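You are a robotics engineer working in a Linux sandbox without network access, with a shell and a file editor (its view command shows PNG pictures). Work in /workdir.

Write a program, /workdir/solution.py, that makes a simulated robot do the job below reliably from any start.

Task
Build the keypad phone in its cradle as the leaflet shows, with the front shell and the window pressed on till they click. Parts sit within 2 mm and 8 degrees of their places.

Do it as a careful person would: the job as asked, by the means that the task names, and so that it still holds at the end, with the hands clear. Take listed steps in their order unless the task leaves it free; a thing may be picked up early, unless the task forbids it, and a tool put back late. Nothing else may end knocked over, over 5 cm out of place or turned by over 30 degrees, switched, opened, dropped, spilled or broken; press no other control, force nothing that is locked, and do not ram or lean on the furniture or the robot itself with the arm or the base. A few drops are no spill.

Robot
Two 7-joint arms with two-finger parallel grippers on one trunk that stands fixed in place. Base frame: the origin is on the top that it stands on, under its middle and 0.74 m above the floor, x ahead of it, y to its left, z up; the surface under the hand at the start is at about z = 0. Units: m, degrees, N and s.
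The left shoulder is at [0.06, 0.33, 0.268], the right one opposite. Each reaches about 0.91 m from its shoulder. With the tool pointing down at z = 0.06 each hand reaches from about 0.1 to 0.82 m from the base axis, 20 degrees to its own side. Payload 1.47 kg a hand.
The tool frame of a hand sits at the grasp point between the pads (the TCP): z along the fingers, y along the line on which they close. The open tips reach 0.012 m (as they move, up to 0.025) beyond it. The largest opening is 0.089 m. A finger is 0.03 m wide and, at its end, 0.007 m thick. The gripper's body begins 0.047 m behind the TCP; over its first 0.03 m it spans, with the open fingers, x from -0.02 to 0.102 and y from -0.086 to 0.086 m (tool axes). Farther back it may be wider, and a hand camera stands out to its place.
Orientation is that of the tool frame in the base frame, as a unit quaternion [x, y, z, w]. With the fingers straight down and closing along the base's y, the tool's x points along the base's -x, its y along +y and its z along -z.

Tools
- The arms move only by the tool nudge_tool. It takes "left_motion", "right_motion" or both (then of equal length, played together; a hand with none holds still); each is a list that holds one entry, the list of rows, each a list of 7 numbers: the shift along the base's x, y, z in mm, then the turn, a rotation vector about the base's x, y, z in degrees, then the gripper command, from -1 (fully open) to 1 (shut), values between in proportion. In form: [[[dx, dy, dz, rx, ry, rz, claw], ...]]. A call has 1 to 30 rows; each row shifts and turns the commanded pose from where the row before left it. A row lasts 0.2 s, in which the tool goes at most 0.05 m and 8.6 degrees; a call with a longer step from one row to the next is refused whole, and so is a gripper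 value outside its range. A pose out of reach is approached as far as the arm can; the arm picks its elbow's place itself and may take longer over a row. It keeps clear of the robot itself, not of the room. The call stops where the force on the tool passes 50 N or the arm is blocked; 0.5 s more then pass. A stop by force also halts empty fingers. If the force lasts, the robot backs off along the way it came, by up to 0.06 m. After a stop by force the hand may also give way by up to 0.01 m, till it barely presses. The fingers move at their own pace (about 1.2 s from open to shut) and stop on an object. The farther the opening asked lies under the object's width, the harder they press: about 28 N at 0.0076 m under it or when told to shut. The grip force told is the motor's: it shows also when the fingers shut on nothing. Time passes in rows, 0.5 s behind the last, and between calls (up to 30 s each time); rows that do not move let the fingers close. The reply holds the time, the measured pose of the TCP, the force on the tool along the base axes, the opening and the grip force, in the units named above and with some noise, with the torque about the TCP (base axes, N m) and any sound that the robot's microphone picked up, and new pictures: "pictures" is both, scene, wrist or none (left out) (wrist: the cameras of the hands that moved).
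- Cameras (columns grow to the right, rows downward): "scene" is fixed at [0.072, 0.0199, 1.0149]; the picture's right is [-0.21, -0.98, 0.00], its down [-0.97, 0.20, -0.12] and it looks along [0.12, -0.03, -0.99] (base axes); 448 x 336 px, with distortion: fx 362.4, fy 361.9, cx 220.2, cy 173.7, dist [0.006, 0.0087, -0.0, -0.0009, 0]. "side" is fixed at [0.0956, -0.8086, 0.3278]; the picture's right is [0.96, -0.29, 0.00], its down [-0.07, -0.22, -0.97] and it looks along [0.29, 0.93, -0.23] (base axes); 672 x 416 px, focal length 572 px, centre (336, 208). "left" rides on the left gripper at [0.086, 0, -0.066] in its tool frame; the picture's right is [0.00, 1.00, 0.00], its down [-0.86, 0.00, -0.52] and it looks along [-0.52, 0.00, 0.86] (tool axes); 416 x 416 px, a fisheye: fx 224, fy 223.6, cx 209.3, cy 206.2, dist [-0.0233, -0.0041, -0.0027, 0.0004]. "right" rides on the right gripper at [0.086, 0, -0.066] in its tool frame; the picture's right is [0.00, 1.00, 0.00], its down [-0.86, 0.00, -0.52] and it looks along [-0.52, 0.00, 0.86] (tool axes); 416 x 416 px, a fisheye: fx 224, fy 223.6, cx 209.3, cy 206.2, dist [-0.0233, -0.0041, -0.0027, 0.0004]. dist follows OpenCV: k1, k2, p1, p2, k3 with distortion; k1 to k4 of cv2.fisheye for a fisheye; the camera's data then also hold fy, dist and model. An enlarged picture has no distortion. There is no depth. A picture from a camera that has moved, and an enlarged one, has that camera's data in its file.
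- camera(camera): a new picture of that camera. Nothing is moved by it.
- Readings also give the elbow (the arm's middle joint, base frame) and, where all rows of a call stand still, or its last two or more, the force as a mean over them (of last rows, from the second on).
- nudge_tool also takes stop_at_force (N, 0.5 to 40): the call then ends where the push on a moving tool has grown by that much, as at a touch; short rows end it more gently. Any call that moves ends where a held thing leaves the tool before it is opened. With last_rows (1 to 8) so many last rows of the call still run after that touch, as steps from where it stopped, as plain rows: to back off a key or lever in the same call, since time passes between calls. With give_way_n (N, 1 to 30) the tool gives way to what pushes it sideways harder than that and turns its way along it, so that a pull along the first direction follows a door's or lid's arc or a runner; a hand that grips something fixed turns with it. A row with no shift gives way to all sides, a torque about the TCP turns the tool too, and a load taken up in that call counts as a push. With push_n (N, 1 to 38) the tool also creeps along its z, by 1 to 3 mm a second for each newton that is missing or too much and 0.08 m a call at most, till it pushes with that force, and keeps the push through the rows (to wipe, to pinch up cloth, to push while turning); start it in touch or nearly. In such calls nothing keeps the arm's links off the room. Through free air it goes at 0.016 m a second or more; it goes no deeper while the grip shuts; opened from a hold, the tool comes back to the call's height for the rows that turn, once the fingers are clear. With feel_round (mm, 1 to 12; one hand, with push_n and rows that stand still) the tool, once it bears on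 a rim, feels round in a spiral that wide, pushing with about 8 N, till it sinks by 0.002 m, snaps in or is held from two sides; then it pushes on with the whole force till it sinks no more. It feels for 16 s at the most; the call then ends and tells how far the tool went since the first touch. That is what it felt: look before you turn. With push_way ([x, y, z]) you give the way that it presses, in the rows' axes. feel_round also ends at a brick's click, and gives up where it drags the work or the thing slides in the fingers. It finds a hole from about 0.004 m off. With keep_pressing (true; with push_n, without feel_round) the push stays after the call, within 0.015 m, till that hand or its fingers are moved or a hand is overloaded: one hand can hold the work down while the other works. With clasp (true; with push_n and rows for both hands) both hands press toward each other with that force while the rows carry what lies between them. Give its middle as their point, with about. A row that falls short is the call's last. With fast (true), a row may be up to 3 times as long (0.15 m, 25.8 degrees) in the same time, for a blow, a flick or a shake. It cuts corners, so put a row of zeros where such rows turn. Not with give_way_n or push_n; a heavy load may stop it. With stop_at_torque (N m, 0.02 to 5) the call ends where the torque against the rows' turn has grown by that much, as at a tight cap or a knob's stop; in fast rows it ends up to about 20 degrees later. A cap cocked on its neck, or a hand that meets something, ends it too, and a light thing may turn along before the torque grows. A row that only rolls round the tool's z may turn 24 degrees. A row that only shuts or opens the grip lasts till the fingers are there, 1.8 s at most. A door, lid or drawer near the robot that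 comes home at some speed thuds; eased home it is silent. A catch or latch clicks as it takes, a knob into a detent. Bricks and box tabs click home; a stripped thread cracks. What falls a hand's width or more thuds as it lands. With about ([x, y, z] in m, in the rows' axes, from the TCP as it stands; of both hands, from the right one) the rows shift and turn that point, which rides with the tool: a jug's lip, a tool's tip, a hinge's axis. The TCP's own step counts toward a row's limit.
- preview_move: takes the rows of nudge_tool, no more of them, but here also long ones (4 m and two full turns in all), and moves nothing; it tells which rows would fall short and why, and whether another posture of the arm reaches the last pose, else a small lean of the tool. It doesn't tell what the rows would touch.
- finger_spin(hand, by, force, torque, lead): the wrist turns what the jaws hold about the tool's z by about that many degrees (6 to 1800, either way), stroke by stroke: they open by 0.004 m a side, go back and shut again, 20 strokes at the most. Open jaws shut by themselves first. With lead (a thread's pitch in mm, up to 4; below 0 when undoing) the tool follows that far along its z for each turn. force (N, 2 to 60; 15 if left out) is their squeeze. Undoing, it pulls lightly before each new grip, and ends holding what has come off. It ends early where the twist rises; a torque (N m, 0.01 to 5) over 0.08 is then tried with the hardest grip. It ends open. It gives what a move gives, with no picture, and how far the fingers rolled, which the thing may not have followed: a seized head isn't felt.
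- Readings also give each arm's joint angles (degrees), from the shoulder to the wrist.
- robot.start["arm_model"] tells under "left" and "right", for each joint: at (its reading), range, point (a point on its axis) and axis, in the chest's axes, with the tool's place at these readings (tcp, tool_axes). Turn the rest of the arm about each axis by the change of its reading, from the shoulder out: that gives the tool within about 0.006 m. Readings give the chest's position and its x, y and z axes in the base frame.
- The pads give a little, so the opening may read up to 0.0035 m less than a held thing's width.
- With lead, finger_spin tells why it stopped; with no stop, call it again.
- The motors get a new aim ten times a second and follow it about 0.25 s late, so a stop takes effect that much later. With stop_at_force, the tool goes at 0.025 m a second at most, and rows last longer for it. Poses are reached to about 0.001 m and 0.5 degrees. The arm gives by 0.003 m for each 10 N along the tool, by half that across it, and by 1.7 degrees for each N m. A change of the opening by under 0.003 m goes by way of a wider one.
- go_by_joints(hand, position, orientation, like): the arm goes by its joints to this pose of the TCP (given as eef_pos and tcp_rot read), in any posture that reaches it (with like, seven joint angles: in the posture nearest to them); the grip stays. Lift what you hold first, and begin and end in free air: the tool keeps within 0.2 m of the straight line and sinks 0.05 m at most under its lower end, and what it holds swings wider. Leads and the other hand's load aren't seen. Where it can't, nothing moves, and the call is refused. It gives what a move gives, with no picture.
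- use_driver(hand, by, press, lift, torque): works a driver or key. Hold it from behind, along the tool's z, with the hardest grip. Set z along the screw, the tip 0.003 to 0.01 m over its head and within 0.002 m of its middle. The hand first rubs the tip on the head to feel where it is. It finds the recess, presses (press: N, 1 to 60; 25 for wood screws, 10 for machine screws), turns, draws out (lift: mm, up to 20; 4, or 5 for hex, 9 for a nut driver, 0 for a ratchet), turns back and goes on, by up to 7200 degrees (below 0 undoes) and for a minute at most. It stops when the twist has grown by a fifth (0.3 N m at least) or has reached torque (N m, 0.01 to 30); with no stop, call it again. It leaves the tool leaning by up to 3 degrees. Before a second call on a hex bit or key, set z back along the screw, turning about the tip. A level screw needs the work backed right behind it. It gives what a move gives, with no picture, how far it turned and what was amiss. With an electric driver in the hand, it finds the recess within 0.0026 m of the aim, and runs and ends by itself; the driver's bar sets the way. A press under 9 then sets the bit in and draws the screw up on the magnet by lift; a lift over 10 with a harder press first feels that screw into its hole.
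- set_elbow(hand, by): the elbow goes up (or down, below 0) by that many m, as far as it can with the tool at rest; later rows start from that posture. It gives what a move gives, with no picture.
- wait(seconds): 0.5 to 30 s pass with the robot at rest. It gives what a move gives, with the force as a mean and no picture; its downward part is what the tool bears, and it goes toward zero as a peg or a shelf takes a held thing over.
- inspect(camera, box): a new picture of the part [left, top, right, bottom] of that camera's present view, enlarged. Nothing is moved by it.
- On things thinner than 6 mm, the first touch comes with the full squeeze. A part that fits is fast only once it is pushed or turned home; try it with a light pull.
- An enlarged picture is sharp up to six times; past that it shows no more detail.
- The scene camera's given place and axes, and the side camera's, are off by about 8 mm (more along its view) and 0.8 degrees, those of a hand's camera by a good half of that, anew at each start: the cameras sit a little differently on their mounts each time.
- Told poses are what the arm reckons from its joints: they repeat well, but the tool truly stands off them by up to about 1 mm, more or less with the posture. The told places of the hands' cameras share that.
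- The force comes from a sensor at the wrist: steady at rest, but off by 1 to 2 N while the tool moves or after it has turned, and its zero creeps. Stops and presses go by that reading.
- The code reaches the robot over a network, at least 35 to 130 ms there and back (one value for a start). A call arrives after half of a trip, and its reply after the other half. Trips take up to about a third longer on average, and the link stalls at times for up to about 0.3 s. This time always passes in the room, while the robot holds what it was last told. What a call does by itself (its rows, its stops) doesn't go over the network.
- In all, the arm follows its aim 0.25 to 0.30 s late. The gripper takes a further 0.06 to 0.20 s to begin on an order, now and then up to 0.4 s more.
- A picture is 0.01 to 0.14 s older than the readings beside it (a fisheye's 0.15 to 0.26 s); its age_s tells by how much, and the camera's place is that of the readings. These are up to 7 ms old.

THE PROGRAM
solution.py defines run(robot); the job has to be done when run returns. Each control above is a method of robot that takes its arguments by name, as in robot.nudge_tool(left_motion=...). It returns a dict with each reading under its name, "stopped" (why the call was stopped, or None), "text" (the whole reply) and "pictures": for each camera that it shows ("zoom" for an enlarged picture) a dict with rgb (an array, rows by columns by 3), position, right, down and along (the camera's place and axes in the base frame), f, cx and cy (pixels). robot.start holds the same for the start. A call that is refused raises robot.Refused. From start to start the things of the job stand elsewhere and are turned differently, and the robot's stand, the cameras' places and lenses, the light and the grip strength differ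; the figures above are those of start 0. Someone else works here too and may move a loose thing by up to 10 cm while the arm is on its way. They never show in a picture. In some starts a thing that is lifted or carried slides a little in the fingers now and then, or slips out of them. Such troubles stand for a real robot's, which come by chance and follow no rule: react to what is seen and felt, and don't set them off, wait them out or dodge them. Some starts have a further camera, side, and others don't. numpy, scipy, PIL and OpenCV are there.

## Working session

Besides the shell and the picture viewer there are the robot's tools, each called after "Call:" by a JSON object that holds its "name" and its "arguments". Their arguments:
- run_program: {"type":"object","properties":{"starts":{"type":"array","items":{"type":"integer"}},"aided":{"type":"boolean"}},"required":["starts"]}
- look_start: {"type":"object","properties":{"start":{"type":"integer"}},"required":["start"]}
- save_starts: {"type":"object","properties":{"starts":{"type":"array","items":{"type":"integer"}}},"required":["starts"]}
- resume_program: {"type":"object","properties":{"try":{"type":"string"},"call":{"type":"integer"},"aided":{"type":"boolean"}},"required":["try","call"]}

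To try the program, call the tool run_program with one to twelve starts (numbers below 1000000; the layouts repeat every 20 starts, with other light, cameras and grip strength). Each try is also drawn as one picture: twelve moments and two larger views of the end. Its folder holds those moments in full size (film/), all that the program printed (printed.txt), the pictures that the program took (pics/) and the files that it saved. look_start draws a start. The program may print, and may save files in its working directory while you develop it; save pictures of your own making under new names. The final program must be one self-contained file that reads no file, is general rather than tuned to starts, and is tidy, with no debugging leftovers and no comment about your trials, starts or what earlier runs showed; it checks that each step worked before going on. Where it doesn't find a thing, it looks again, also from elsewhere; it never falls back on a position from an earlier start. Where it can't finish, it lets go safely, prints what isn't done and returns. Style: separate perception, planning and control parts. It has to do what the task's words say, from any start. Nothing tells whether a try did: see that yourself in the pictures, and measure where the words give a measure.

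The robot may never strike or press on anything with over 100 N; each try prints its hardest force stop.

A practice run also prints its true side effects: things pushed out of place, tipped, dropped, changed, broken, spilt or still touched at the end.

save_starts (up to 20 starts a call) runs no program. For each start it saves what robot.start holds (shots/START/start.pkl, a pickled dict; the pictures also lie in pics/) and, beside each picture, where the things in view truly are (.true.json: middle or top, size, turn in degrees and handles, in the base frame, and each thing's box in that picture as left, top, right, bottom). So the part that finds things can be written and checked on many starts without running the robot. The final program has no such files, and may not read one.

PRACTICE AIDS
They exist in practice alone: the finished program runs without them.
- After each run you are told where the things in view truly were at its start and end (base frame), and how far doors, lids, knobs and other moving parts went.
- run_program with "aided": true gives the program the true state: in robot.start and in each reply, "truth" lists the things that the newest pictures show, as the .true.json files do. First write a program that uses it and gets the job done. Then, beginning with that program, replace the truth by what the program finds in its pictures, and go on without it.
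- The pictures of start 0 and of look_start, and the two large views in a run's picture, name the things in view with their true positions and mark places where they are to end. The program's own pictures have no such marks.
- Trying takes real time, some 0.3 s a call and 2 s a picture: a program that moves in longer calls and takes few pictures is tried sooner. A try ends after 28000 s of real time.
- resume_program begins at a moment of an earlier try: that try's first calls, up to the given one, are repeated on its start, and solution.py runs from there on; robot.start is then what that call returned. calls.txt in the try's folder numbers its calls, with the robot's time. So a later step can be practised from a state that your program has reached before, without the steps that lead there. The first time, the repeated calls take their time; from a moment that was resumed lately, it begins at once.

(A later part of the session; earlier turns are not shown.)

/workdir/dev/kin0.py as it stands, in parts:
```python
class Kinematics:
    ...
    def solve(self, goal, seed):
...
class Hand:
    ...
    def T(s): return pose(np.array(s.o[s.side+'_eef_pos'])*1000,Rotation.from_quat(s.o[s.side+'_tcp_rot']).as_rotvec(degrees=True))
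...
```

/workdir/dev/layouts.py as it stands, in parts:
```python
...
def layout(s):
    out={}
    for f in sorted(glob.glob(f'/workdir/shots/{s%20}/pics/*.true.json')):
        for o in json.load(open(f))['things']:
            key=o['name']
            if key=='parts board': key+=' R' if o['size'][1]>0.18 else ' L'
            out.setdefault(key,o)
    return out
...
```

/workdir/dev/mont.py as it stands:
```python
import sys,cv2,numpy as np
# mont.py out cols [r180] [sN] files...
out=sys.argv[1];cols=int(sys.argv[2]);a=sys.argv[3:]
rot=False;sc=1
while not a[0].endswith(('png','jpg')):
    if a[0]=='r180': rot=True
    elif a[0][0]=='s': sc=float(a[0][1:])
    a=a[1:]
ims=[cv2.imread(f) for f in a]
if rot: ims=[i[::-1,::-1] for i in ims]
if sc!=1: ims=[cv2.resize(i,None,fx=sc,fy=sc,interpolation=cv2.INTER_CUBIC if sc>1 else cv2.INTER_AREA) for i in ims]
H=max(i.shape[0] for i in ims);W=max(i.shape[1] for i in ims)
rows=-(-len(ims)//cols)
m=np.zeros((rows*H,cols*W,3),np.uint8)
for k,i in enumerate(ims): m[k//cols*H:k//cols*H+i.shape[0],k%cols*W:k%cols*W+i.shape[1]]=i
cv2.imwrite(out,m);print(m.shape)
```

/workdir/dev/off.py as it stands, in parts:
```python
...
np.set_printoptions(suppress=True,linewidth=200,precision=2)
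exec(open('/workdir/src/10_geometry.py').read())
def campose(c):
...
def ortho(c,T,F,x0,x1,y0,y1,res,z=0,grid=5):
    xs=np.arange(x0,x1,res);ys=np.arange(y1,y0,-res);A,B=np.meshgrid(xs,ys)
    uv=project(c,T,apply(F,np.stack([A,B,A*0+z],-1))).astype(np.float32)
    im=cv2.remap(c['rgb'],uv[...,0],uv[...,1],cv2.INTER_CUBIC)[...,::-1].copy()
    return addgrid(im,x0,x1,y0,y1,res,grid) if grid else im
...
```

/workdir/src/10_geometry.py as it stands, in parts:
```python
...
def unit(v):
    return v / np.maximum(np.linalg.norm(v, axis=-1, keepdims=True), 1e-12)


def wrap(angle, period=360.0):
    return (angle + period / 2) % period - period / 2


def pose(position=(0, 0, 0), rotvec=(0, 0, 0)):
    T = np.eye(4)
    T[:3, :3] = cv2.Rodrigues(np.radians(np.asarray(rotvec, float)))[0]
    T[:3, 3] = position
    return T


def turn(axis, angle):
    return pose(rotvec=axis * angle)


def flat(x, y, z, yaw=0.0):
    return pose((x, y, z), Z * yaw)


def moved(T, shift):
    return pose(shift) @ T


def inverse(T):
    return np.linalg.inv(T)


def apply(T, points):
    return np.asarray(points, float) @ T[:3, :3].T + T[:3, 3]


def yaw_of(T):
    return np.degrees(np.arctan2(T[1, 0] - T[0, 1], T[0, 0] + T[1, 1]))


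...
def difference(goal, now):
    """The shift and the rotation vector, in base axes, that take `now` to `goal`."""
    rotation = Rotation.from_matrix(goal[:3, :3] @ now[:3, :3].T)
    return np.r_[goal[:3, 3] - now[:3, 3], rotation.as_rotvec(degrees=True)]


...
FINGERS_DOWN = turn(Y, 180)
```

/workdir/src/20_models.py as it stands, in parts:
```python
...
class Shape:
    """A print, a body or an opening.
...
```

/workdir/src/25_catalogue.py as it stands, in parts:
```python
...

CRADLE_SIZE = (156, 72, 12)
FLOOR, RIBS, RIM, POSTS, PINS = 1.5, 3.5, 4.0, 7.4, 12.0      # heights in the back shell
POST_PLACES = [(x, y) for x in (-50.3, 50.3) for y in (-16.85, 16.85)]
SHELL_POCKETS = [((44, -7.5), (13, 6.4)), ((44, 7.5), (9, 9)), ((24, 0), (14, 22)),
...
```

```bash
cd /workdir && python3 -c "
import pickle,numpy as np
np.set_printoptions(suppress=True,linewidth=200,precision=2)
o=pickle.load(open('runs/007_start20/out.pkl','rb'))
for k in ('ramp0','ramp1','ramp2'): print(k);print(o[k][:,[0,1,2,3]].T.round(1))
for k in ('dip','desc','rep'): print(k);print(o[k][:,:7].T.round(1))
"
```

```text
ramp0
[[ 0.   0.2  0.3  0.4  0.6  0.8  0.9  1.   1.2  1.3  1.5  1.6  1.8  2.   2.1  2.2  2.4  2.6  2.7  2.8  3.   2.8  2.7  2.6  2.4  2.3  2.1  2.   1.8  1.7  1.5  1.4  1.2  1.1  0.9  0.8  0.6  0.5  0.3
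   0.2  0. ]
 [ 0.1  0.1  0.1  0.1  0.1  0.1  0.1  1.2  1.1  1.1  1.1  1.1  1.5  1.6  2.8  2.6  2.7  2.6  2.7  2.7  2.7  2.7  2.7  2.7  2.7  2.7  2.7  2.7  2.6  1.4  1.5  1.5  1.5  1.5  1.1  1.1  1.1  0.   0.1
   0.1  0.1]
 [-0.1 -0.1 -0.1 -0.1 -0.1 -0.1 -0.1 -0.3 -0.2 -0.2 -0.3 -0.2  0.6  0.5 -0.1 -0.  -0.  -0.  -0.  -0.  -0.  -0.  -0.  -0.  -0.  -0.  -0.  -0.  -0.   0.5  0.4  0.4  0.4  0.4 -0.4 -0.3 -0.4  0.1  0.
   0.   0. ]
 [-0.1  0.  -0.1 -0.1 -0.1 -0.1 -0.1 -0.3 -0.3 -0.3 -0.3 -0.3 -0.3 -0.3 -0.3 -0.4 -0.4 -0.4 -0.4 -0.4 -0.4 -0.4 -0.4 -0.4 -0.4 -0.4 -0.4 -0.4 -0.4 -0.5 -0.5 -0.5 -0.5 -0.5 -0.7 -0.6 -0.7 -0.5 -0.5
  -0.5 -0.5]]
ramp1
[[ 0.   0.2  0.3  0.4  0.6  0.8  0.9  1.   1.2  1.3  1.5  1.6  1.8  2.   2.1  2.2  2.4  2.6  2.7  2.8  3.   2.8  2.7  2.6  2.4  2.3  2.1  2.   1.8  1.7  1.5  1.4  1.2  1.1  0.9  0.8  0.6  0.5  0.3
   0.2  0. ]
 [ 0.1  0.1  0.1  0.1  0.1  0.1  0.1 -0.4 -0.3 -0.3 -0.3 -0.3 -0.3 -0.3  0.2  0.2  0.2  0.2  0.2  0.2  0.2  0.2  0.2  0.2  0.2  0.2  0.2  0.2  0.2  0.2  0.2 -0.4 -0.4 -0.4 -0.4 -0.4 -0.4 -0.4 -0.4
  -0.4 -0.4]
 [ 0.   0.   0.   0.   0.   0.   0.   1.3  1.2  1.2  1.2  1.2  1.2  1.2  2.1  2.1  2.1  2.1  2.1  2.1  2.1  2.1  2.1  2.1  2.1  2.1  2.1  2.1  2.1  2.1  2.1  1.3  1.4  1.3  1.3  1.3  1.3  1.3  1.3
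   1.3  1.3]
 [-0.5 -0.5 -0.5 -0.5 -0.5 -0.5 -0.5 -0.6 -0.6 -0.6 -0.6 -0.6 -0.6 -0.6  0.4  0.3  0.3  0.3  0.3  0.3  0.3  0.3  0.3  0.3  0.3  0.3  0.3  0.3  0.3  0.3  0.3  0.4  0.4  0.4  0.4  0.4  0.4  0.4  0.4
   0.4  0.4]]
ramp2
[[ 0.   0.2  0.3  0.4  0.6  0.8  0.9  1.   1.2  1.3  1.5  1.6  1.8  2.   2.1  2.2  2.4  2.6  2.7  2.8  3.   2.8  2.7  2.6  2.4  2.3  2.1  2.   1.8  1.7  1.5  1.4  1.2  1.1  0.9  0.8  0.6  0.5  0.3
   0.2  0. ]
 [-0.4 -0.4 -0.4 -0.4 -0.4 -0.4 -0.4  0.6  0.4  0.5  0.4  0.5  0.5  0.5  0.5  0.5  0.5  0.5  0.5  0.7  0.7  0.7  0.7  0.7  0.5  0.5  0.5  0.5  0.5  0.5  0.5  0.4  0.4  0.4  0.4  0.4  0.4  0.5  0.5
   0.5  0.5]
 [ 1.3  1.3  1.3  1.3  1.3  1.3  1.3  0.7  0.8  0.8  0.8  0.8  0.8  0.9  1.   1.   1.   1.   1.   0.9  0.9  0.9  0.9  0.9  0.9  0.8  0.9  0.9  0.9  0.9  0.9  0.9  0.9  0.8  0.9  0.9  0.9  1.1  1.1
   1.1  1.1]
 [ 0.4  0.4  0.4  0.4  0.4  0.4  0.4  1.3  1.2  1.2  1.2  1.2  1.2  2.4  2.4  2.4  2.4  2.4  2.4  3.3  3.2  3.2  3.2  3.2  2.   2.1  2.1  2.1  2.1  2.1  2.1  1.1  1.2  1.1  1.1  1.1  1.1 -0.1 -0.1
  -0.1 -0.1]]
dip
[[ 0.   0.2  0.3  0.4  0.6  0.8  0.9  1.   1.2  1.3  1.5  1.6  1.8  2.   2.1  2.2  2.4  2.6  2.7  2.8]
 [ 0.2  0.2  0.1  0.4  0.4  0.5  0.4  0.9  0.9  1.7  1.6  1.6  1.6  1.8  1.2  2.4  2.5  2.3  2.2  2.5]
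 [ 0.4  0.7  0.5  0.7  1.1  0.9  0.8  1.3  1.   0.5  0.5  0.9  0.8  0.9  0.7  0.6  0.7  0.8  0.6  1. ]
 [-0.2 -0.4 -0.2 -0.2 -0.3  0.1  0.2 -0.6 -0.4 -0.4 -0.3  0.2 -0.4  0.  -0.2 -0.4 -0.4  0.   0.2  0.3]
 [-0.  -0.  -0.  -0.  -0.  -0.  -0.  -0.  -0.  -0.  -0.  -0.  -0.  -0.  -0.  -0.  -0.  -0.  -0.   0.1]
 [-0.2 -0.2 -0.2 -0.2 -0.2 -0.2 -0.2 -0.2 -0.2 -0.2 -0.2 -0.2 -0.2 -0.2 -0.2 -0.2 -0.2 -0.2 -0.2 -0.1]
 [ 0.2  0.2  0.2  0.2  0.2  0.2  0.2  0.2  0.2  0.2  0.2  0.1  0.2  0.2  0.2  0.2  0.2  0.2  0.2  0.1]]
desc
[[ 0.   0.5  1.   1.5  2.   2.5  3.   3.5  4.   4.5  5.   5.5  6.   6.5  7.   7.5  8.   8.5  9.   9.5 10.  10.5 11.  11.5]
 [-0.6 -0.3 -0.3 -0.3 -0.3 -0.2 -0.2 -0.3 -0.3 -0.3 -0.3 -0.3 -0.3 -0.3 -0.3 -0.5 -0.5 -0.2 -0.3 -0.3 -0.4 -0.3 -0.6 -0.5]
 [ 0.7  0.5  0.5  0.6  0.6  0.6  0.6  0.5  0.5  0.7  0.7  0.7  0.8  0.7  0.8  0.9  0.9  0.5  0.5  0.5  0.5  0.5  0.7  0.7]
 [ 0.3 -0.4  0.1 -0.3  0.2 -0.3  0.3 -0.6  0.  -0.3  0.3 -0.5  0.2 -0.7 -0.1 -0.7 -0.1 -0.5  0.1 -0.6  0.   0.5  0.   0.5]
 [-0.   0.1  0.1  0.1  0.1  0.1  0.1  0.1  0.1  0.1  0.1  0.1  0.1 -0.  -0.  -0.  -0.  -0.  -0.  -0.  -0.  -0.  -0.  -0. ]
 [-0.2 -0.1 -0.1 -0.1 -0.1 -0.1 -0.1 -0.1 -0.1 -0.1 -0.1 -0.1 -0.1 -0.2 -0.2 -0.2 -0.2 -0.2 -0.2 -0.2 -0.2 -0.2 -0.2 -0.2]
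 [ 0.2  0.2  0.2  0.2  0.2  0.2  0.2  0.2  0.2  0.2  0.2  0.2  0.2  0.2  0.2  0.2  0.2  0.2  0.2  0.2  0.2  0.2  0.2  0.2]]
rep
[[ 0.   0.5  1.   1.5  2.   2.5  3.   3.5  4.   4.5  5.   5.5  6.   6.5  7.   7.5  8.   8.5  9.   9.5]
 [-0.2 -0.3 -0.6 -0.7 -0.3 -0.4 -0.5 -0.5 -0.6 -0.6 -0.4 -0.4 -0.2 -0.2 -0.4 -0.5 -0.3 -0.3 -0.6 -0.6]
 [ 0.9  0.8  0.6  0.5  1.1  1.   0.7  0.7  0.7  0.6  1.1  1.1  1.   1.   1.4  1.3  1.3  1.2  0.9  0.8]
 [ 0.   0.1  0.2  0.3 -0.5 -0.5  0.1  0.3 -0.2  0.   0.2  0.3  0.4  0.5  0.3  0.4  0.2  0.2  0.2  0.2]
 [-0.  -0.  -0.  -0.  -0.  -0.1 -0.  -0.  -0.1 -0.  -0.  -0.  -0.  -0.  -0.  -0.  -0.  -0.  -0.  -0. ]
 [-0.2 -0.2 -0.2 -0.2 -0.2 -0.1 -0.2 -0.2 -0.1 -0.2 -0.2 -0.2 -0.2 -0.2 -0.2 -0.2 -0.2 -0.2 -0.2 -0.2]
 [ 0.2  0.2  0.2  0.2  0.1  0.2  0.1  0.1  0.1  0.2  0.2  0.2  0.2  0.2  0.2  0.2  0.2  0.2  0.2  0.2]]
```

```bash
cd /workdir && ls runs/006_start20 runs/004_start0 runs/003_start0 runs/002_start0| head -120 | tr '\n' ' '; python3 dev/mont.py v/a.png 2 s1.4 $(ls shots/*/pics/000_side.png | head -4)
```

```text
runs/002_start0: calls.txt film film.png pics printed.txt solution.py  runs/003_start0: calls.txt film film.png pics printed.txt solution.py  runs/004_start0: calls.txt film film.png pics printed.txt solution.py  runs/006_start20: calls.txt film film.png pics printed.txt shots.pkl solution.py z_f0.png z_f1.png z_f2.png z_f3.png z_f4.png z_f5.png (1164, 1882, 3)
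```

View /workdir/v/a.png

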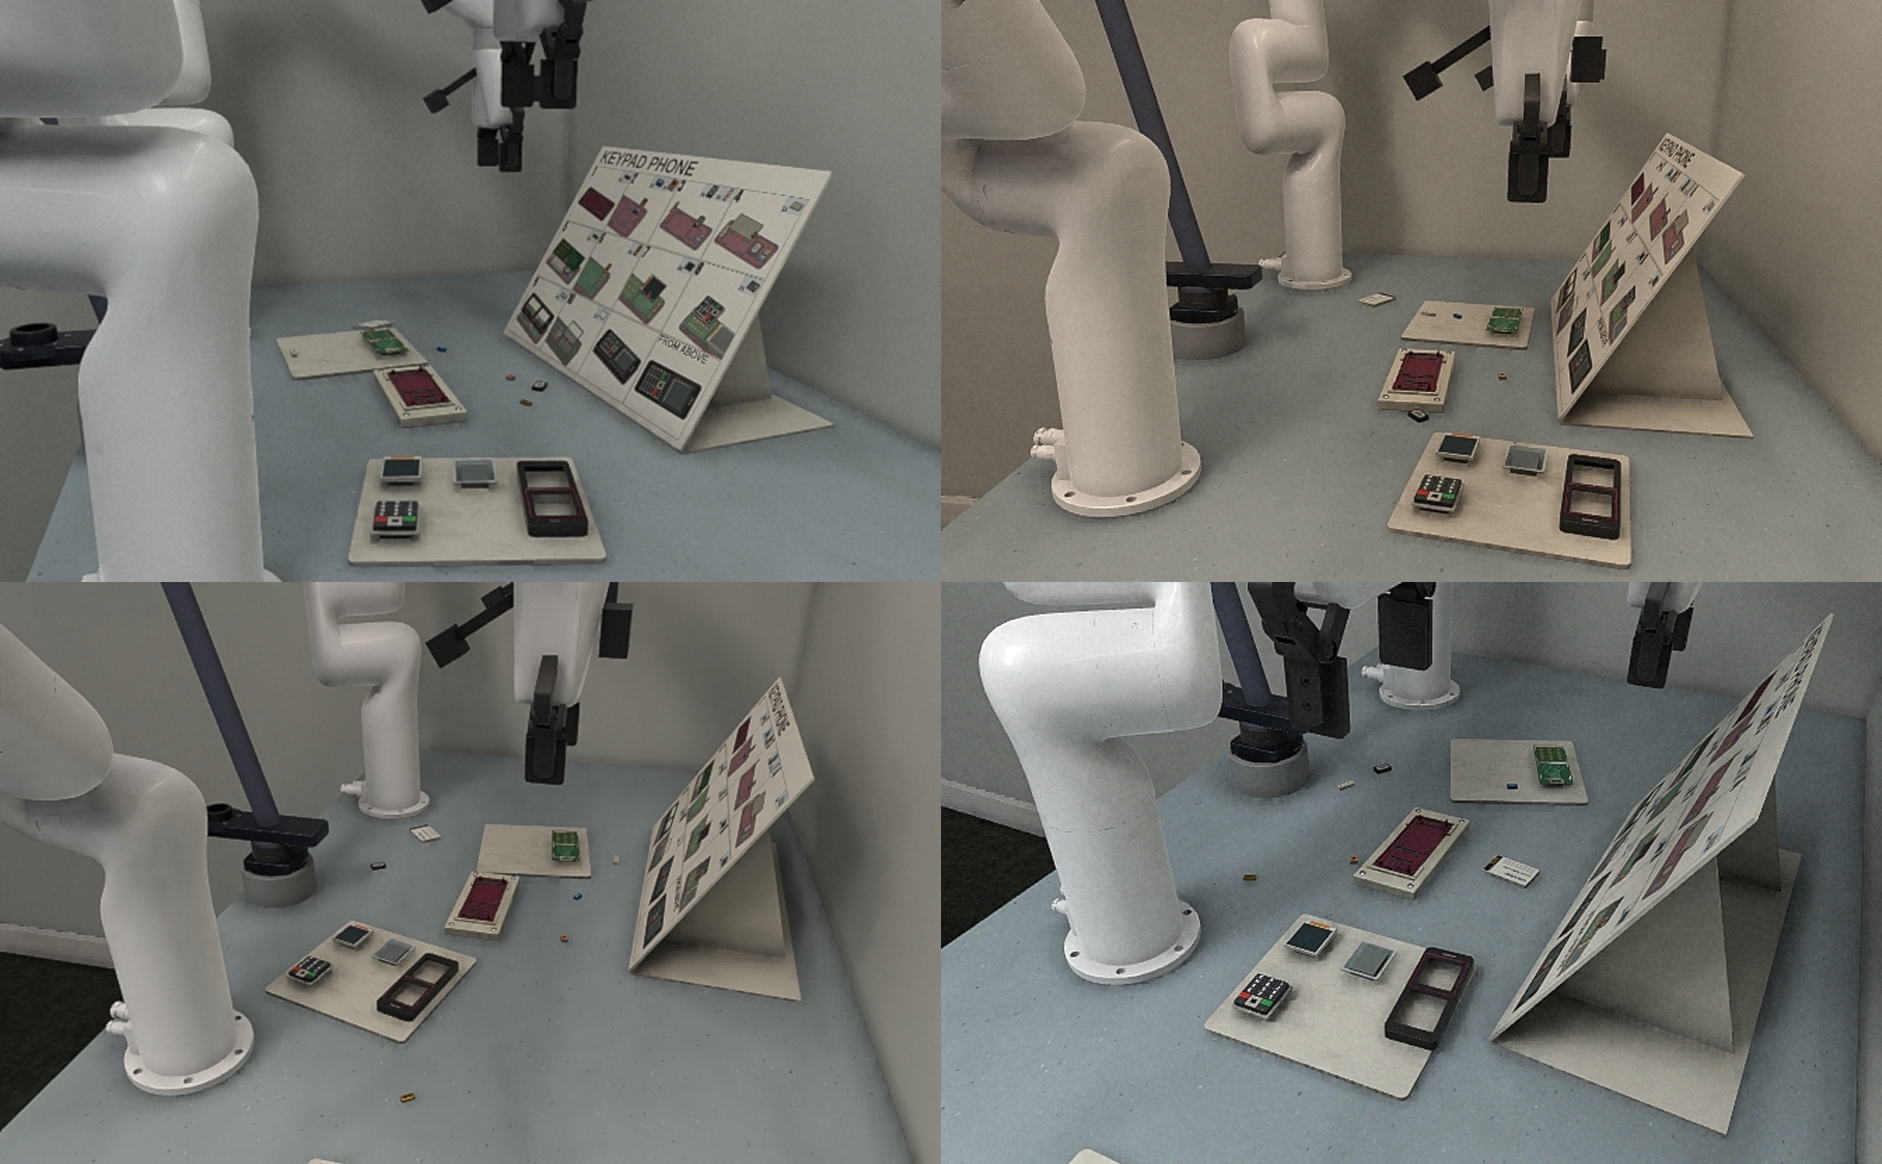

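```bash
cd /workdir && cat > src/50_arms.py <<'E'
# --------------------------------------------------------------------------------------
# Planning: postures and ways of the arms
# --------------------------------------------------------------------------------------

WRIST_TO_TOOL = 247
FULL_OPENING = 88.9
FINGER_WIDTH, FINGER_CORNER = 30, 2
LOWEST_TRAVEL = 58              # of the tool; the fingertips then clear all that lies about


def tip_reach(opening):
    """How far the fingertips reach beyond the tool's origin; they open along an arc."""
    return np.interp(opening, (0, 5.9, 17.8, 36, 52.8, 70.7, 88.9), (24.35, 24.75, 24.95, 24.4, 22.2, 18.2, 12.3))


def hand_spheres(opening):
    """Spheres (x, y, z, radius) that hold the fingers, the gripper, its camera and the wrist."""
    fingers = [(0, side * (opening / 2 + out), z, radius) for side in (-1, 1)
               for out, z, radius in ((0, 10, 17), (10, -25, 22), (12, -65, 32))]
    return np.array(fingers + [(86, 0, -72, 24), (55, 0, -95, 20), (-8, 0, -105, 50),
                               (0, 0, -160, 45), (0, 0, -205, 48), (0, 0, -250, 55)], float)


class Arm:
    """The kinematics of an arm that keeps its elbow straight above the line to its wrist."""

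    def __init__(self, model, chest):
        self.readings = np.array(model["at"], float)
        self.low, self.high = np.array(model["range"], float).T + [[4], [-4]]
        self.low[5], self.high[5] = 10, 135          # the wrist neither straight nor folded up
        self.points = apply(chest, 1000 * np.array(model["point"]))
        self.axes = unit(np.array(model["axis"], float)) @ chest[:3, :3].T
        self.tool = chest @ frame(1000 * np.array(model["tcp"]), model["tool_axes"])
        self.shoulder = self.points[0]

    def placed(self, joints):
        """The joints' axes, a point on each, and the tool's pose."""
        T, axes, points = np.eye(4), [], []
        for axis, point, angle in zip(self.axes, self.points, joints - self.readings):
            step = turn(axis, angle)
            step[:3, 3] = point - step[:3, :3] @ point
            T = T @ step
            axes.append(T[:3, :3] @ axis)
            points.append(apply(T, point))
        return np.array(axes), np.array(points), T @ self.tool

    def joints_for(self, goal):
        """The joint angles that put the tool at the pose, or None."""
        x, y, _ = apply(goal, -WRIST_TO_TOOL * Z) - self.shoulder
        sense, azimuth = np.sign(self.axes[0, 2]), np.degrees(np.arctan2(y, x))
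        roll = sense * (azimuth - yaw_of(goal @ FINGERS_DOWN)) - 180
        joints, free = np.array([sense * azimuth, 0, 0, 125, 0, 55, roll]), [0, 1, 3, 4, 5, 6]
        for _ in range(25):
            axes, points, tool = self.placed(joints)
            error = difference(goal, tool) * (1, 1, 1, 5, 5, 5)
            if np.linalg.norm(error) < 0.2:
                joints[6] = wrap(joints[6])
                return joints if np.all((joints > self.low) & (joints < self.high)) else None
            jacobian = np.c_[np.radians(np.cross(axes, tool[:3, 3] - points)), 5 * axes][free]
            step = np.linalg.solve(jacobian @ jacobian.T + 0.05 * np.eye(6), jacobian @ error)
            joints[free] += step * min(1, 25 / np.abs(step).max())
        return None

    def spheres(self, joints, opening):
        """Spheres that hold the upper arm and forearm, spheres that hold the hand, and the tool's pose."""
        _, points, tool = self.placed(joints)
        links = np.r_[np.linspace(points[1], points[2], 5), np.linspace(points[3], points[4], 6)]
        hand = hand_spheres(opening)
        hand[:, :3] = apply(tool, hand[:, :3])
        return np.c_[links, (95, 85, 70, 70, 70, 95, 100, 95, 85, 70, 62)], hand, tool


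def prism_distance(points, centre, size, radius, bottom, top):
    sideways = Shape(centre, size, radius, []).distance(points)
    upward = np.maximum(bottom - points[:, 2], points[:, 2] - top)
    return np.hypot(np.maximum(sideways, 0), np.maximum(upward, 0))


class Room:
    """What an arm has to keep clear of: the robot's own stand, the other arm and the leaflet."""

    CAMERA_STAND = [((0, 0), (110, 110), 55, 0, 80), ((-25, 0), (210, 56), 5, 82, 114),
                    ((-25, 0), (70, 40), 20, 110, 250), ((-90, 0), (130, 40), 20, 250, 700)]

    def __init__(self, arms):
        self.arms, self.leaflet = arms, None
        self.fixtures = self.CAMERA_STAND + [(arm.shoulder[:2], (width, width), width / 2, 0, top)
                                             for arm in arms for width, top in ((130, 14), (104, 330))]
        self.parked = {arm: np.concatenate(arm.spheres(arm.joints_for(self.parking(arm)), 40)[:2]) for arm in arms}

    @staticmethod
    def parking(arm):
        """A pose high before the arm's own shoulder, out of the other arm's way."""
        x, y, z = arm.shoulder
        return flat(x + 200, y, z + 250, -90 * np.sign(y)) @ FINGERS_DOWN

    def leaflet_distance(self, points):
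        """How far the points are from the leaflet and the stand behind it."""
        if self.leaflet is None:
            return np.full(len(points), np.inf)
        local = apply(inverse(self.leaflet), points)
        beyond = np.c_[local[:, 2], np.abs(local[:, 1]) - LEAFLET_SIZE[1] / 2, local[:, 0] - LEAFLET_SIZE[0]]
        return np.linalg.norm(np.maximum(beyond, 0), axis=1)

    def distance(self, points):
        """How far the points are from all that stands still."""
        return np.min([self.leaflet_distance(points), *(prism_distance(points, *f) for f in self.fixtures)], axis=0)

    def is_clear(self, arm, joints, opening, margin=10, lowest=-np.inf):
        """Whether the arm touches nothing in this posture and keeps its elbow in."""
        links, hand, tool = arm.spheres(joints, opening)
        outward = links[:, 1] * np.sign(arm.shoulder[1])
        if tool[2, 3] < lowest or outward.max() > max(outward[0] + 95, outward[-1]):
            return False
        moving = np.r_[links[4:], hand]
        other = next(spheres for owner, spheres in self.parked.items() if owner is not arm)
        to_other = np.linalg.norm(moving[:, None, :3] - other[:, :3], axis=2) - other[:, 3]
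        gaps = np.minimum(self.distance(moving[:, :3]), to_other.min(axis=1)) - moving[:, 3]
        return gaps.min() > margin and np.min(hand[6:, 2] - hand[6:, 3]) > 25 + margin

    def posture(self, arm, goal, opening):
        """Joint angles at which the arm reaches the pose and touches nothing, or None."""
        joints = arm.joints_for(goal)
        return joints if joints is not None and self.is_clear(arm, joints, opening) else None

    def route(self, arm, joints, goal, opening):
        """The lowest clear way to the goal, as (pose, joint angles) of each stop, or None."""
        start, last = arm.placed(joints)[2], self.posture(arm, goal, opening)
        if last is None:
            return None
        stops = [(start, joints), (goal, last)]
        lowest = min(LOWEST_TRAVEL, start[2, 3] - 2, goal[2, 3] - 2)

        @functools.cache
        def passable(a, b):
            first, second = stops[a][1], stops[b][1]
            way = np.linspace(first, second, 3 + int(np.max(np.abs(second - first) / (2, 2, 2, 2, 4, 4, 10))))
            return all(self.is_clear(arm, between, opening, 4, lowest) for between in way[1:-1])

        if passable(0, 1):
            return stops[1:]
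        for T in self.detours(arm, start, arm.placed((joints + last) / 2)[2], goal):
            between = self.posture(arm, T, opening)
            if between is not None:
                stops.append((T, between))

        def effort(way):
            return (sum(np.linalg.norm(stops[a][1] - stops[b][1]) + 20 for a, b in zip(way, way[1:]))
                    + 2 * max(stops[k][0][2, 3] for k in way))

        ways = [(0, *via, 1) for count in (1, 2) for via in itertools.permutations(range(2, len(stops)), count)]
        for way in sorted(ways, key=effort):
            if passable(*way[-2:]) and all(passable(a, b) for a, b in zip(way, way[1:])):
                return [stops[k] for k in way[1:]]
        return None

    @staticmethod
    def detours(arm, start, halfway, goal):
        """Poses to go by: above the ends, halfway, and in the free middle of the table."""
        level = max((start[2, 3] + goal[2, 3]) / 2, LOWEST_TRAVEL + 15)
        for lift in (0, 30, 120, 260):
            yield moved(halfway, Z * (level + lift - halfway[2, 3]))
            for end in (start, goal):
                yield moved(end, Z * (lift + 15))
                for y in (0, 0.6 * arm.shoulder[1]):
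                    yield flat(290, y, level + lift, yaw_of(end @ FINGERS_DOWN)) @ FINGERS_DOWN
E
python3 - <<'E'
s=open('/workdir/src/10_geometry.py').read()
s=s.replace('''def turn(axis, angle):''','''def frame(position, axes):
    return pose(position, Rotation.from_matrix(np.transpose(axes)).as_rotvec(degrees=True))


def turn(axis, angle):''')
open('/workdir/src/10_geometry.py','w').write(s)
open('/workdir/src/00_head.py','w').write('''"""Builds the keypad phone in its cradle, in the order of the leaflet."""

import functools
import itertools
from dataclasses import dataclass

import cv2
import numpy as np
from scipy.spatial.transform import Rotation
''')
s=open('/workdir/src/25_catalogue.py').read()
s=s.replace('CRADLE_SIZE = (156, 72, 12)\n','CRADLE_SIZE = (156, 72, 12)\nLEAFLET_SIZE, LEAFLET_SLOPE = (323, 420), 55\n')
open('/workdir/src/25_catalogue.py','w').write(s)
E
cat > dev/lib.py <<'E'
import glob,sys,pickle,time
sys.path.insert(0,'/workdir/dev')
for f in sorted(glob.glob('/workdir/src/*.py')): exec(compile(open(f).read(),f,'exec'))
from layouts import layout
np.set_printoptions(suppress=True,linewidth=200,precision=2)
def true_leaflet(s):
    o=layout(s)['leaflet'];return flat(*np.array(o['centre'][:2])*1000,0,o['yaw']+90)@pose((-96.5,0,0))@turn(Y,-55)
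def arms_of(st):
    chest=frame(1000*np.array(st['chest position']),st['chest axes'])
    return [Arm(st['arm_model'][k],chest) for k in('left','right')]
E
cat > /tmp/t.py <<'E'
exec(open('/workdir/dev/lib.py').read())
for s in range(20):
    st=pickle.load(open(f'/workdir/shots/{s}/start.pkl','rb'));arms=arms_of(st);room=Room(arms);room.leaflet=true_leaflet(s)
    out=[]
    for a,k in zip(arms,('left','right')):
        q0=np.array(st[k+'_joint angles']);q1=a.joints_for(room.parking(a))
        S=[a.spheres(q,89) for q in np.linspace(q0,q1,20)]
        out.append((q0.round(),[round(np.abs(S[i][0][:,1]).max()) for i in(0,3,7,11,15,19)],round(min((room.leaflet_distance(x[1][:,:3])-x[1][:,3]).min() for x in S))))
    L=layout(s)
    print(s,L.get('back shell',{}).get('centre'),*out[0],*out[1][1:])
t=time.time()
for i in range(100): room.posture(arms[0],flat(300,100,27,i*3)@FINGERS_DOWN,20)
print(time.time()-t)
for p in [(227,373),(187,480),(190,337),(144,179),(61,129),(99,22),(112,98),(102,-197),(94,-139),(136,240),(156,253),(149,223)]:
    for a in arms:
        print(p,'L' if a is arms[0] else 'R',[''.join('#' if room.posture(a,flat(*p,2,y)@FINGERS_DOWN@turn(Y,pi)@pose((0,0,-25)),20) is not None else '.' for y in range(0,360,30)) for pi in(0,10,-10,20,-20,30,-30,40)])
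E
python3 /tmp/t.py; python3 --version
```

```text
0 [0.293, 0.02, 0.018] [  78.  -25.  -63.  124.  -24.   70. -153.] [451, 452, 441, 416, 378, 330] 111 [430, 428, 417, 397, 368, 330] 261
1 [0.293, -0.08, 0.018] [  40.   -8.  -12.  120.   -2.   68. -151.] [356, 365, 371, 366, 352, 330] 134 [502, 491, 464, 426, 380, 330] 167
2 [0.293, 0.12, 0.018] [  70.  -46.  -41.  131.  -28.   87. -140.] [527, 506, 469, 425, 378, 330] 207 [399, 401, 397, 383, 361, 330] 230
3 [0.243, 0.12, 0.018] [-52. -23.  30. 132.  12.  68. 152.] [410, 384, 352, 330, 330, 330] 130 [330, 330, 352, 362, 354, 330] 197
4 [0.293, 0.02, 0.018] [  38.  -20.  -16.  129.   -6.   70. -155.] [391, 390, 383, 371, 353, 330] 199 [444, 439, 424, 401, 369, 330] 253
5 [0.293, 0.02, 0.018] [  38.  -18.  -15.  128.   -5.   70. -155.] [386, 386, 381, 370, 353, 330] 187 [444, 448, 441, 418, 380, 330] 208
6 [0.293, 0.02, 0.018] [  39.  -17.  -15.  124.   -4.   72. -154.] [383, 384, 380, 370, 353, 330] 191 [501, 490, 463, 426, 380, 330] 172
7 None [  11.   22.   27.   85.  -10.   76. -142.] [330, 330, 330, 335, 335, 330] 58 [518, 499, 466, 425, 381, 330] 139
8 [0.293, 0.12, 0.018] [  75.  -55.  -48.  127.  -38.   94. -142.] [561, 536, 491, 438, 383, 330] 257 [353, 362, 367, 363, 350, 330] 237
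9 [0.243, -0.03, 0.018] [  39.  -18.  -15.  124.   -5.   73. -155.] [387, 387, 382, 371, 353, 330] 137 [430, 428, 417, 397, 367, 330] 201
10 [0.293, 0.02, 0.018] [  60.  -19.  -21.  122.   -7.   76. -138.] [413, 415, 409, 392, 366, 330] 248 [501, 489, 463, 426, 380, 330] 246
11 [0.243, -0.08, 0.018] [  36.   13.    7.   97.   -2.   70. -137.] [330, 330, 341, 351, 348, 330] 96 [353, 336, 330, 330, 330, 330] 223
12 None [  28.    7.   12.   93.   -2.   80. -140.] [330, 330, 345, 349, 344, 330] 141 [444, 406, 359, 330, 330, 330] 171
13 [0.293, 0.02, 0.018] [  80.  -49.  -44.  126.  -32.   94. -134.] [549, 529, 490, 440, 385, 330] 286 [367, 372, 373, 366, 351, 330] 248
14 [0.293, 0.02, 0.018] [  78.  -32.  -56.  128.  -27.   73. -145.] [480, 474, 454, 422, 380, 330] 157 [363, 373, 379, 373, 357, 330] 158
15 [0.293, -0.08, 0.018] [  26.    5.   11.   99.   -1.   76. -142.] [330, 334, 346, 349, 344, 330] 135 [449, 407, 358, 330, 330, 330] 229
16 [0.243, -0.03, 0.018] [  39.   12.    3.   83.   -1.   85. -138.] [330, 330, 343, 354, 349, 330] 170 [546, 520, 477, 428, 378, 330] 273
17 [0.293, 0.32, 0.018] [-42. -14.  21. 127.   5.  66. 156.] [435, 408, 372, 344, 330, 330] 159 [330, 330, 343, 349, 345, 330] 163
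18 [0.293, 0.02, 0.018] [  62.  -29.  -24.  123.  -12.   84. -138.] [456, 447, 429, 402, 369, 330] 267 [472, 469, 452, 422, 380, 330] 180
19 [0.293, 0.02, 0.018] [  44.  -18.   -7.  117.   -2.   81. -142.] [391, 392, 388, 375, 356, 330] 270 [486, 480, 459, 426, 382, 330] 199
0.14275264739990234
(227, 373) L ['............', '............', '............', '............', '............', '..#........#', '............', '..##......##']
(227, 373) R ['............', '..........##', '....##......', '.........###', '...###......', '.........###', '............', '..........##']
(187, 480) L ['............', '............', '............', '............', '.......##...', '#..##.......', '............', '#..##......#']
(187, 480) R ['............', '............', '............', '............', '............', '............', '............', '..........#.']
(190, 337) L ['............', '............', '............', '............', '............', '............', '............', '..#.......#.']
(190, 337) R ['............', '............', '.....#......', '..........##', '....###.....', '#.........##', '............', '..........##']
(144, 179) L ['............', '............', '............', '............', '............', '........#..#', '............', '#...........']
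(144, 179) R ['############', '##.....#####', '.#######....', '##.....#..##', '.#..####....', '##.....#..##', '............', '###.......##']
(61, 129) L ['............', '............', '............', '............', '....#.......', '...........#', '............', '#.....#....#']
(61, 129) R ['............', '###........#', '.....####...', '##.........#', '.....###....', '##.........#', '............', '##.........#']
(99, 22) L ['............', '............', '............', '............', '............', '............', '............', '............']
(99, 22) R ['............', '............', '............', '............', '............', '............', '............', '............']
(112, 98) L ['............', '..........#.', '....#.......', '#..........#', '....###.....', '#..........#', '............', '##.........#']
(112, 98) R ['#...########', '##..###...##', '#...########', '##........##', '....#####...', '###.......##', '............', '###.......##']
(102, -197) L ['............', '##..#.......', '......###.#.', '###.#.......', '......###.#.', '###.#......#', '............', '###........#']
(102, -197) R ['............', '............', '............', '............', '............', '............', '............', '............']
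(94, -139) L ['#########..#', '######....##', '....#####...', '##.........#', '.....###....', '###........#', '............', '###........#']
(94, -139) R ['............', '............', '............', '............', '........#...', '.#..........', '............', '##..........']
(136, 240) L ['............', '............', '............', '............', '............', '............', '............', '............']
(136, 240) R ['............', '............', '....##......', '##......#...', '..#.####....', '##........##', '............', '##......#.##']
(156, 253) L ['............', '............', '............', '............', '............', '............', '............', '............']
(156, 253) R ['............', '............', '....###.....', '##......##..', '..######....', '##........##', '............', '#.......#.##']
(149, 223) L ['............', '............', '............', '............', '............', '............', '............', '........#...']
(149, 223) R ['............', '#.......##..', '..#####.....', '##......#.##', '..#.####....', '##.....#..##', '............', '##......#.##']
Python 3.13.15
```

```bash
cd /workdir && python3 - <<'E'
s=open('/workdir/src/50_arms.py').read()
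s=s.replace('''        _, points, tool = self.placed(joints)
        links = np.r_[np.linspace(points[1], points[2], 5), np.linspace(points[3], points[4], 6)]
''','''        axes, points, tool = self.placed(joints)
        elbow, wrist = points[3], points[4]
        crook = wrist + axes[4] * ((elbow - wrist) @ axes[4])
        links = np.vstack([np.linspace(points[1], points[2], 5), elbow, np.linspace(crook, wrist, 6)])
''').replace("(95, 85, 70, 70, 70, 95, 100, 95, 85, 70, 62)","(100, 95, 85, 85, 85, 95, 70, 70, 70, 70, 66, 62)")
s=s.replace("opening, margin=10, lowest","opening, margin=4, lowest").replace("between, opening, 4, lowest","between, opening, 0, lowest")
s=s.replace("return np.linalg.norm(np.maximum(beyond, 0), axis=1)\n","return np.linalg.norm(np.maximum(beyond, 0), axis=1) - 4\n").replace("> 25 + margin","> 20 + margin")
open('/workdir/src/50_arms.py','w').write(s)
E
sed -i 's/range(20):/range(19,20):/; s/(0,10,-10,20,-20,30,-30,40)/(0,10,-10,20,-20,30,45)/' /tmp/t.py; python3 /tmp/t.py
```

```text
19 [0.293, 0.02, 0.018] [  44.  -18.   -7.  117.   -2.   81. -142.] [391, 392, 388, 375, 356, 330] 266 [486, 482, 470, 439, 390, 330] 195
0.13344836235046387
(227, 373) L ['............', '............', '............', '..#........#', '.....####...', '..##......##', '...##....##.']
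(227, 373) R ['............', '..........##', '....##......', '.........###', '...###......', '.........###', '........#.##']
(187, 480) L ['............', '##.#........', '......####..', '#..##......#', '.....######.', '#..###.....#', '#...##....##']
(187, 480) R ['............', '............', '............', '............', '............', '............', '..........#.']
(190, 337) L ['............', '............', '............', '............', '............', '..#.......#.', '...#.....#..']
(190, 337) R ['............', '...........#', '.....#......', '#.........##', '....###.....', '#.........##', '..........##']
(144, 179) L ['............', '............', '............', '#.......##.#', '..#####.....', '##.....##..#', '##.....#....']
(144, 179) R ['############', '##.....#####', '.#######....', '##.....#..##', '.#..####....', '##....##..##', '###.......##']
(61, 129) L ['............', '........#.#.', '....#.......', '.......#..##', '....##......', '#.....#....#', '##...##....#']
(61, 129) R ['##..########', '###.#......#', '.....####.#.', '##.........#', '.....###....', '##.........#', '##.........#']
(99, 22) L ['............', '............', '............', '............', '......##....', '............', '###........#']
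(99, 22) R ['............', '............', '............', '............', '......##....', '............', '###.......##']
(112, 98) L ['#..#########', '##....##..##', '#..#####....', '##....#....#', '#...####....', '##....#....#', '##...#.....#']
(112, 98) R ['#...########', '##..####.###', '#..#########', '###..#....##', '....#####..#', '###.......##', '###.......##']
(102, -197) L ['............', '##..#.......', '......###.#.', '###.##......', '......###.##', '###.#......#', '###........#']
(102, -197) R ['............', '............', '............', '............', '............', '##..#.......', '#....#.....#']
(94, -139) L ['#########.##', '########..##', '##..#####..#', '###........#', '.....####...', '###........#', '###........#']
(94, -139) R ['............', '............', '............', '##..##......', '......###...', '##....#.....', '##....#....#']
(136, 240) L ['............', '............', '............', '............', '............', '#........#..', '.......#....']
(136, 240) R ['............', '............', '....##......', '##......#...', '..#.####....', '##.....#..##', '##......#.##']
(156, 253) L ['............', '............', '............', '............', '............', '#........#..', '..#.....#...']
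(156, 253) R ['............', '#...........', '....###.....', '##......###.', '..######....', '##........##', '#......##.##']
(149, 223) L ['............', '............', '............', '............', '....##......', '#.......##..', '.#.....##...']
(149, 223) R ['............', '#.......##..', '..#####.....', '##......#.##', '..#.####....', '##.....#..##', '##......#.##']
```

```bash
cd /workdir && cat > /tmp/t.py <<'E'
exec(open('/workdir/dev/off.py').read())
S=pickle.load(open('runs/008_start20/shots.pkl','rb'))
M,C=pickle.load(open('dev/cal20.pkl','rb'))
ims=[]
for n in ('01','07','10','04'):
    c=S['shell'+n];T=np.eye(4);F=C['shell'+n]
    print(n,inverse(F)[:3,3])
    ims.append(ortho(c,T,F,-85,85,-42,42,0.18,z=4.7,grid=10))
cv2.imwrite('v/a.png',np.vstack([np.hstack(ims[:2]),np.hstack(ims[2:])]))
E
python3 /tmp/t.py
```

```text
01 [ -2.83 -84.36 120.83]
07 [  1.59  84.22 121.52]
10 [182.49  -1.64 107.43]
04 [-84.54   1.51 121.08]
```

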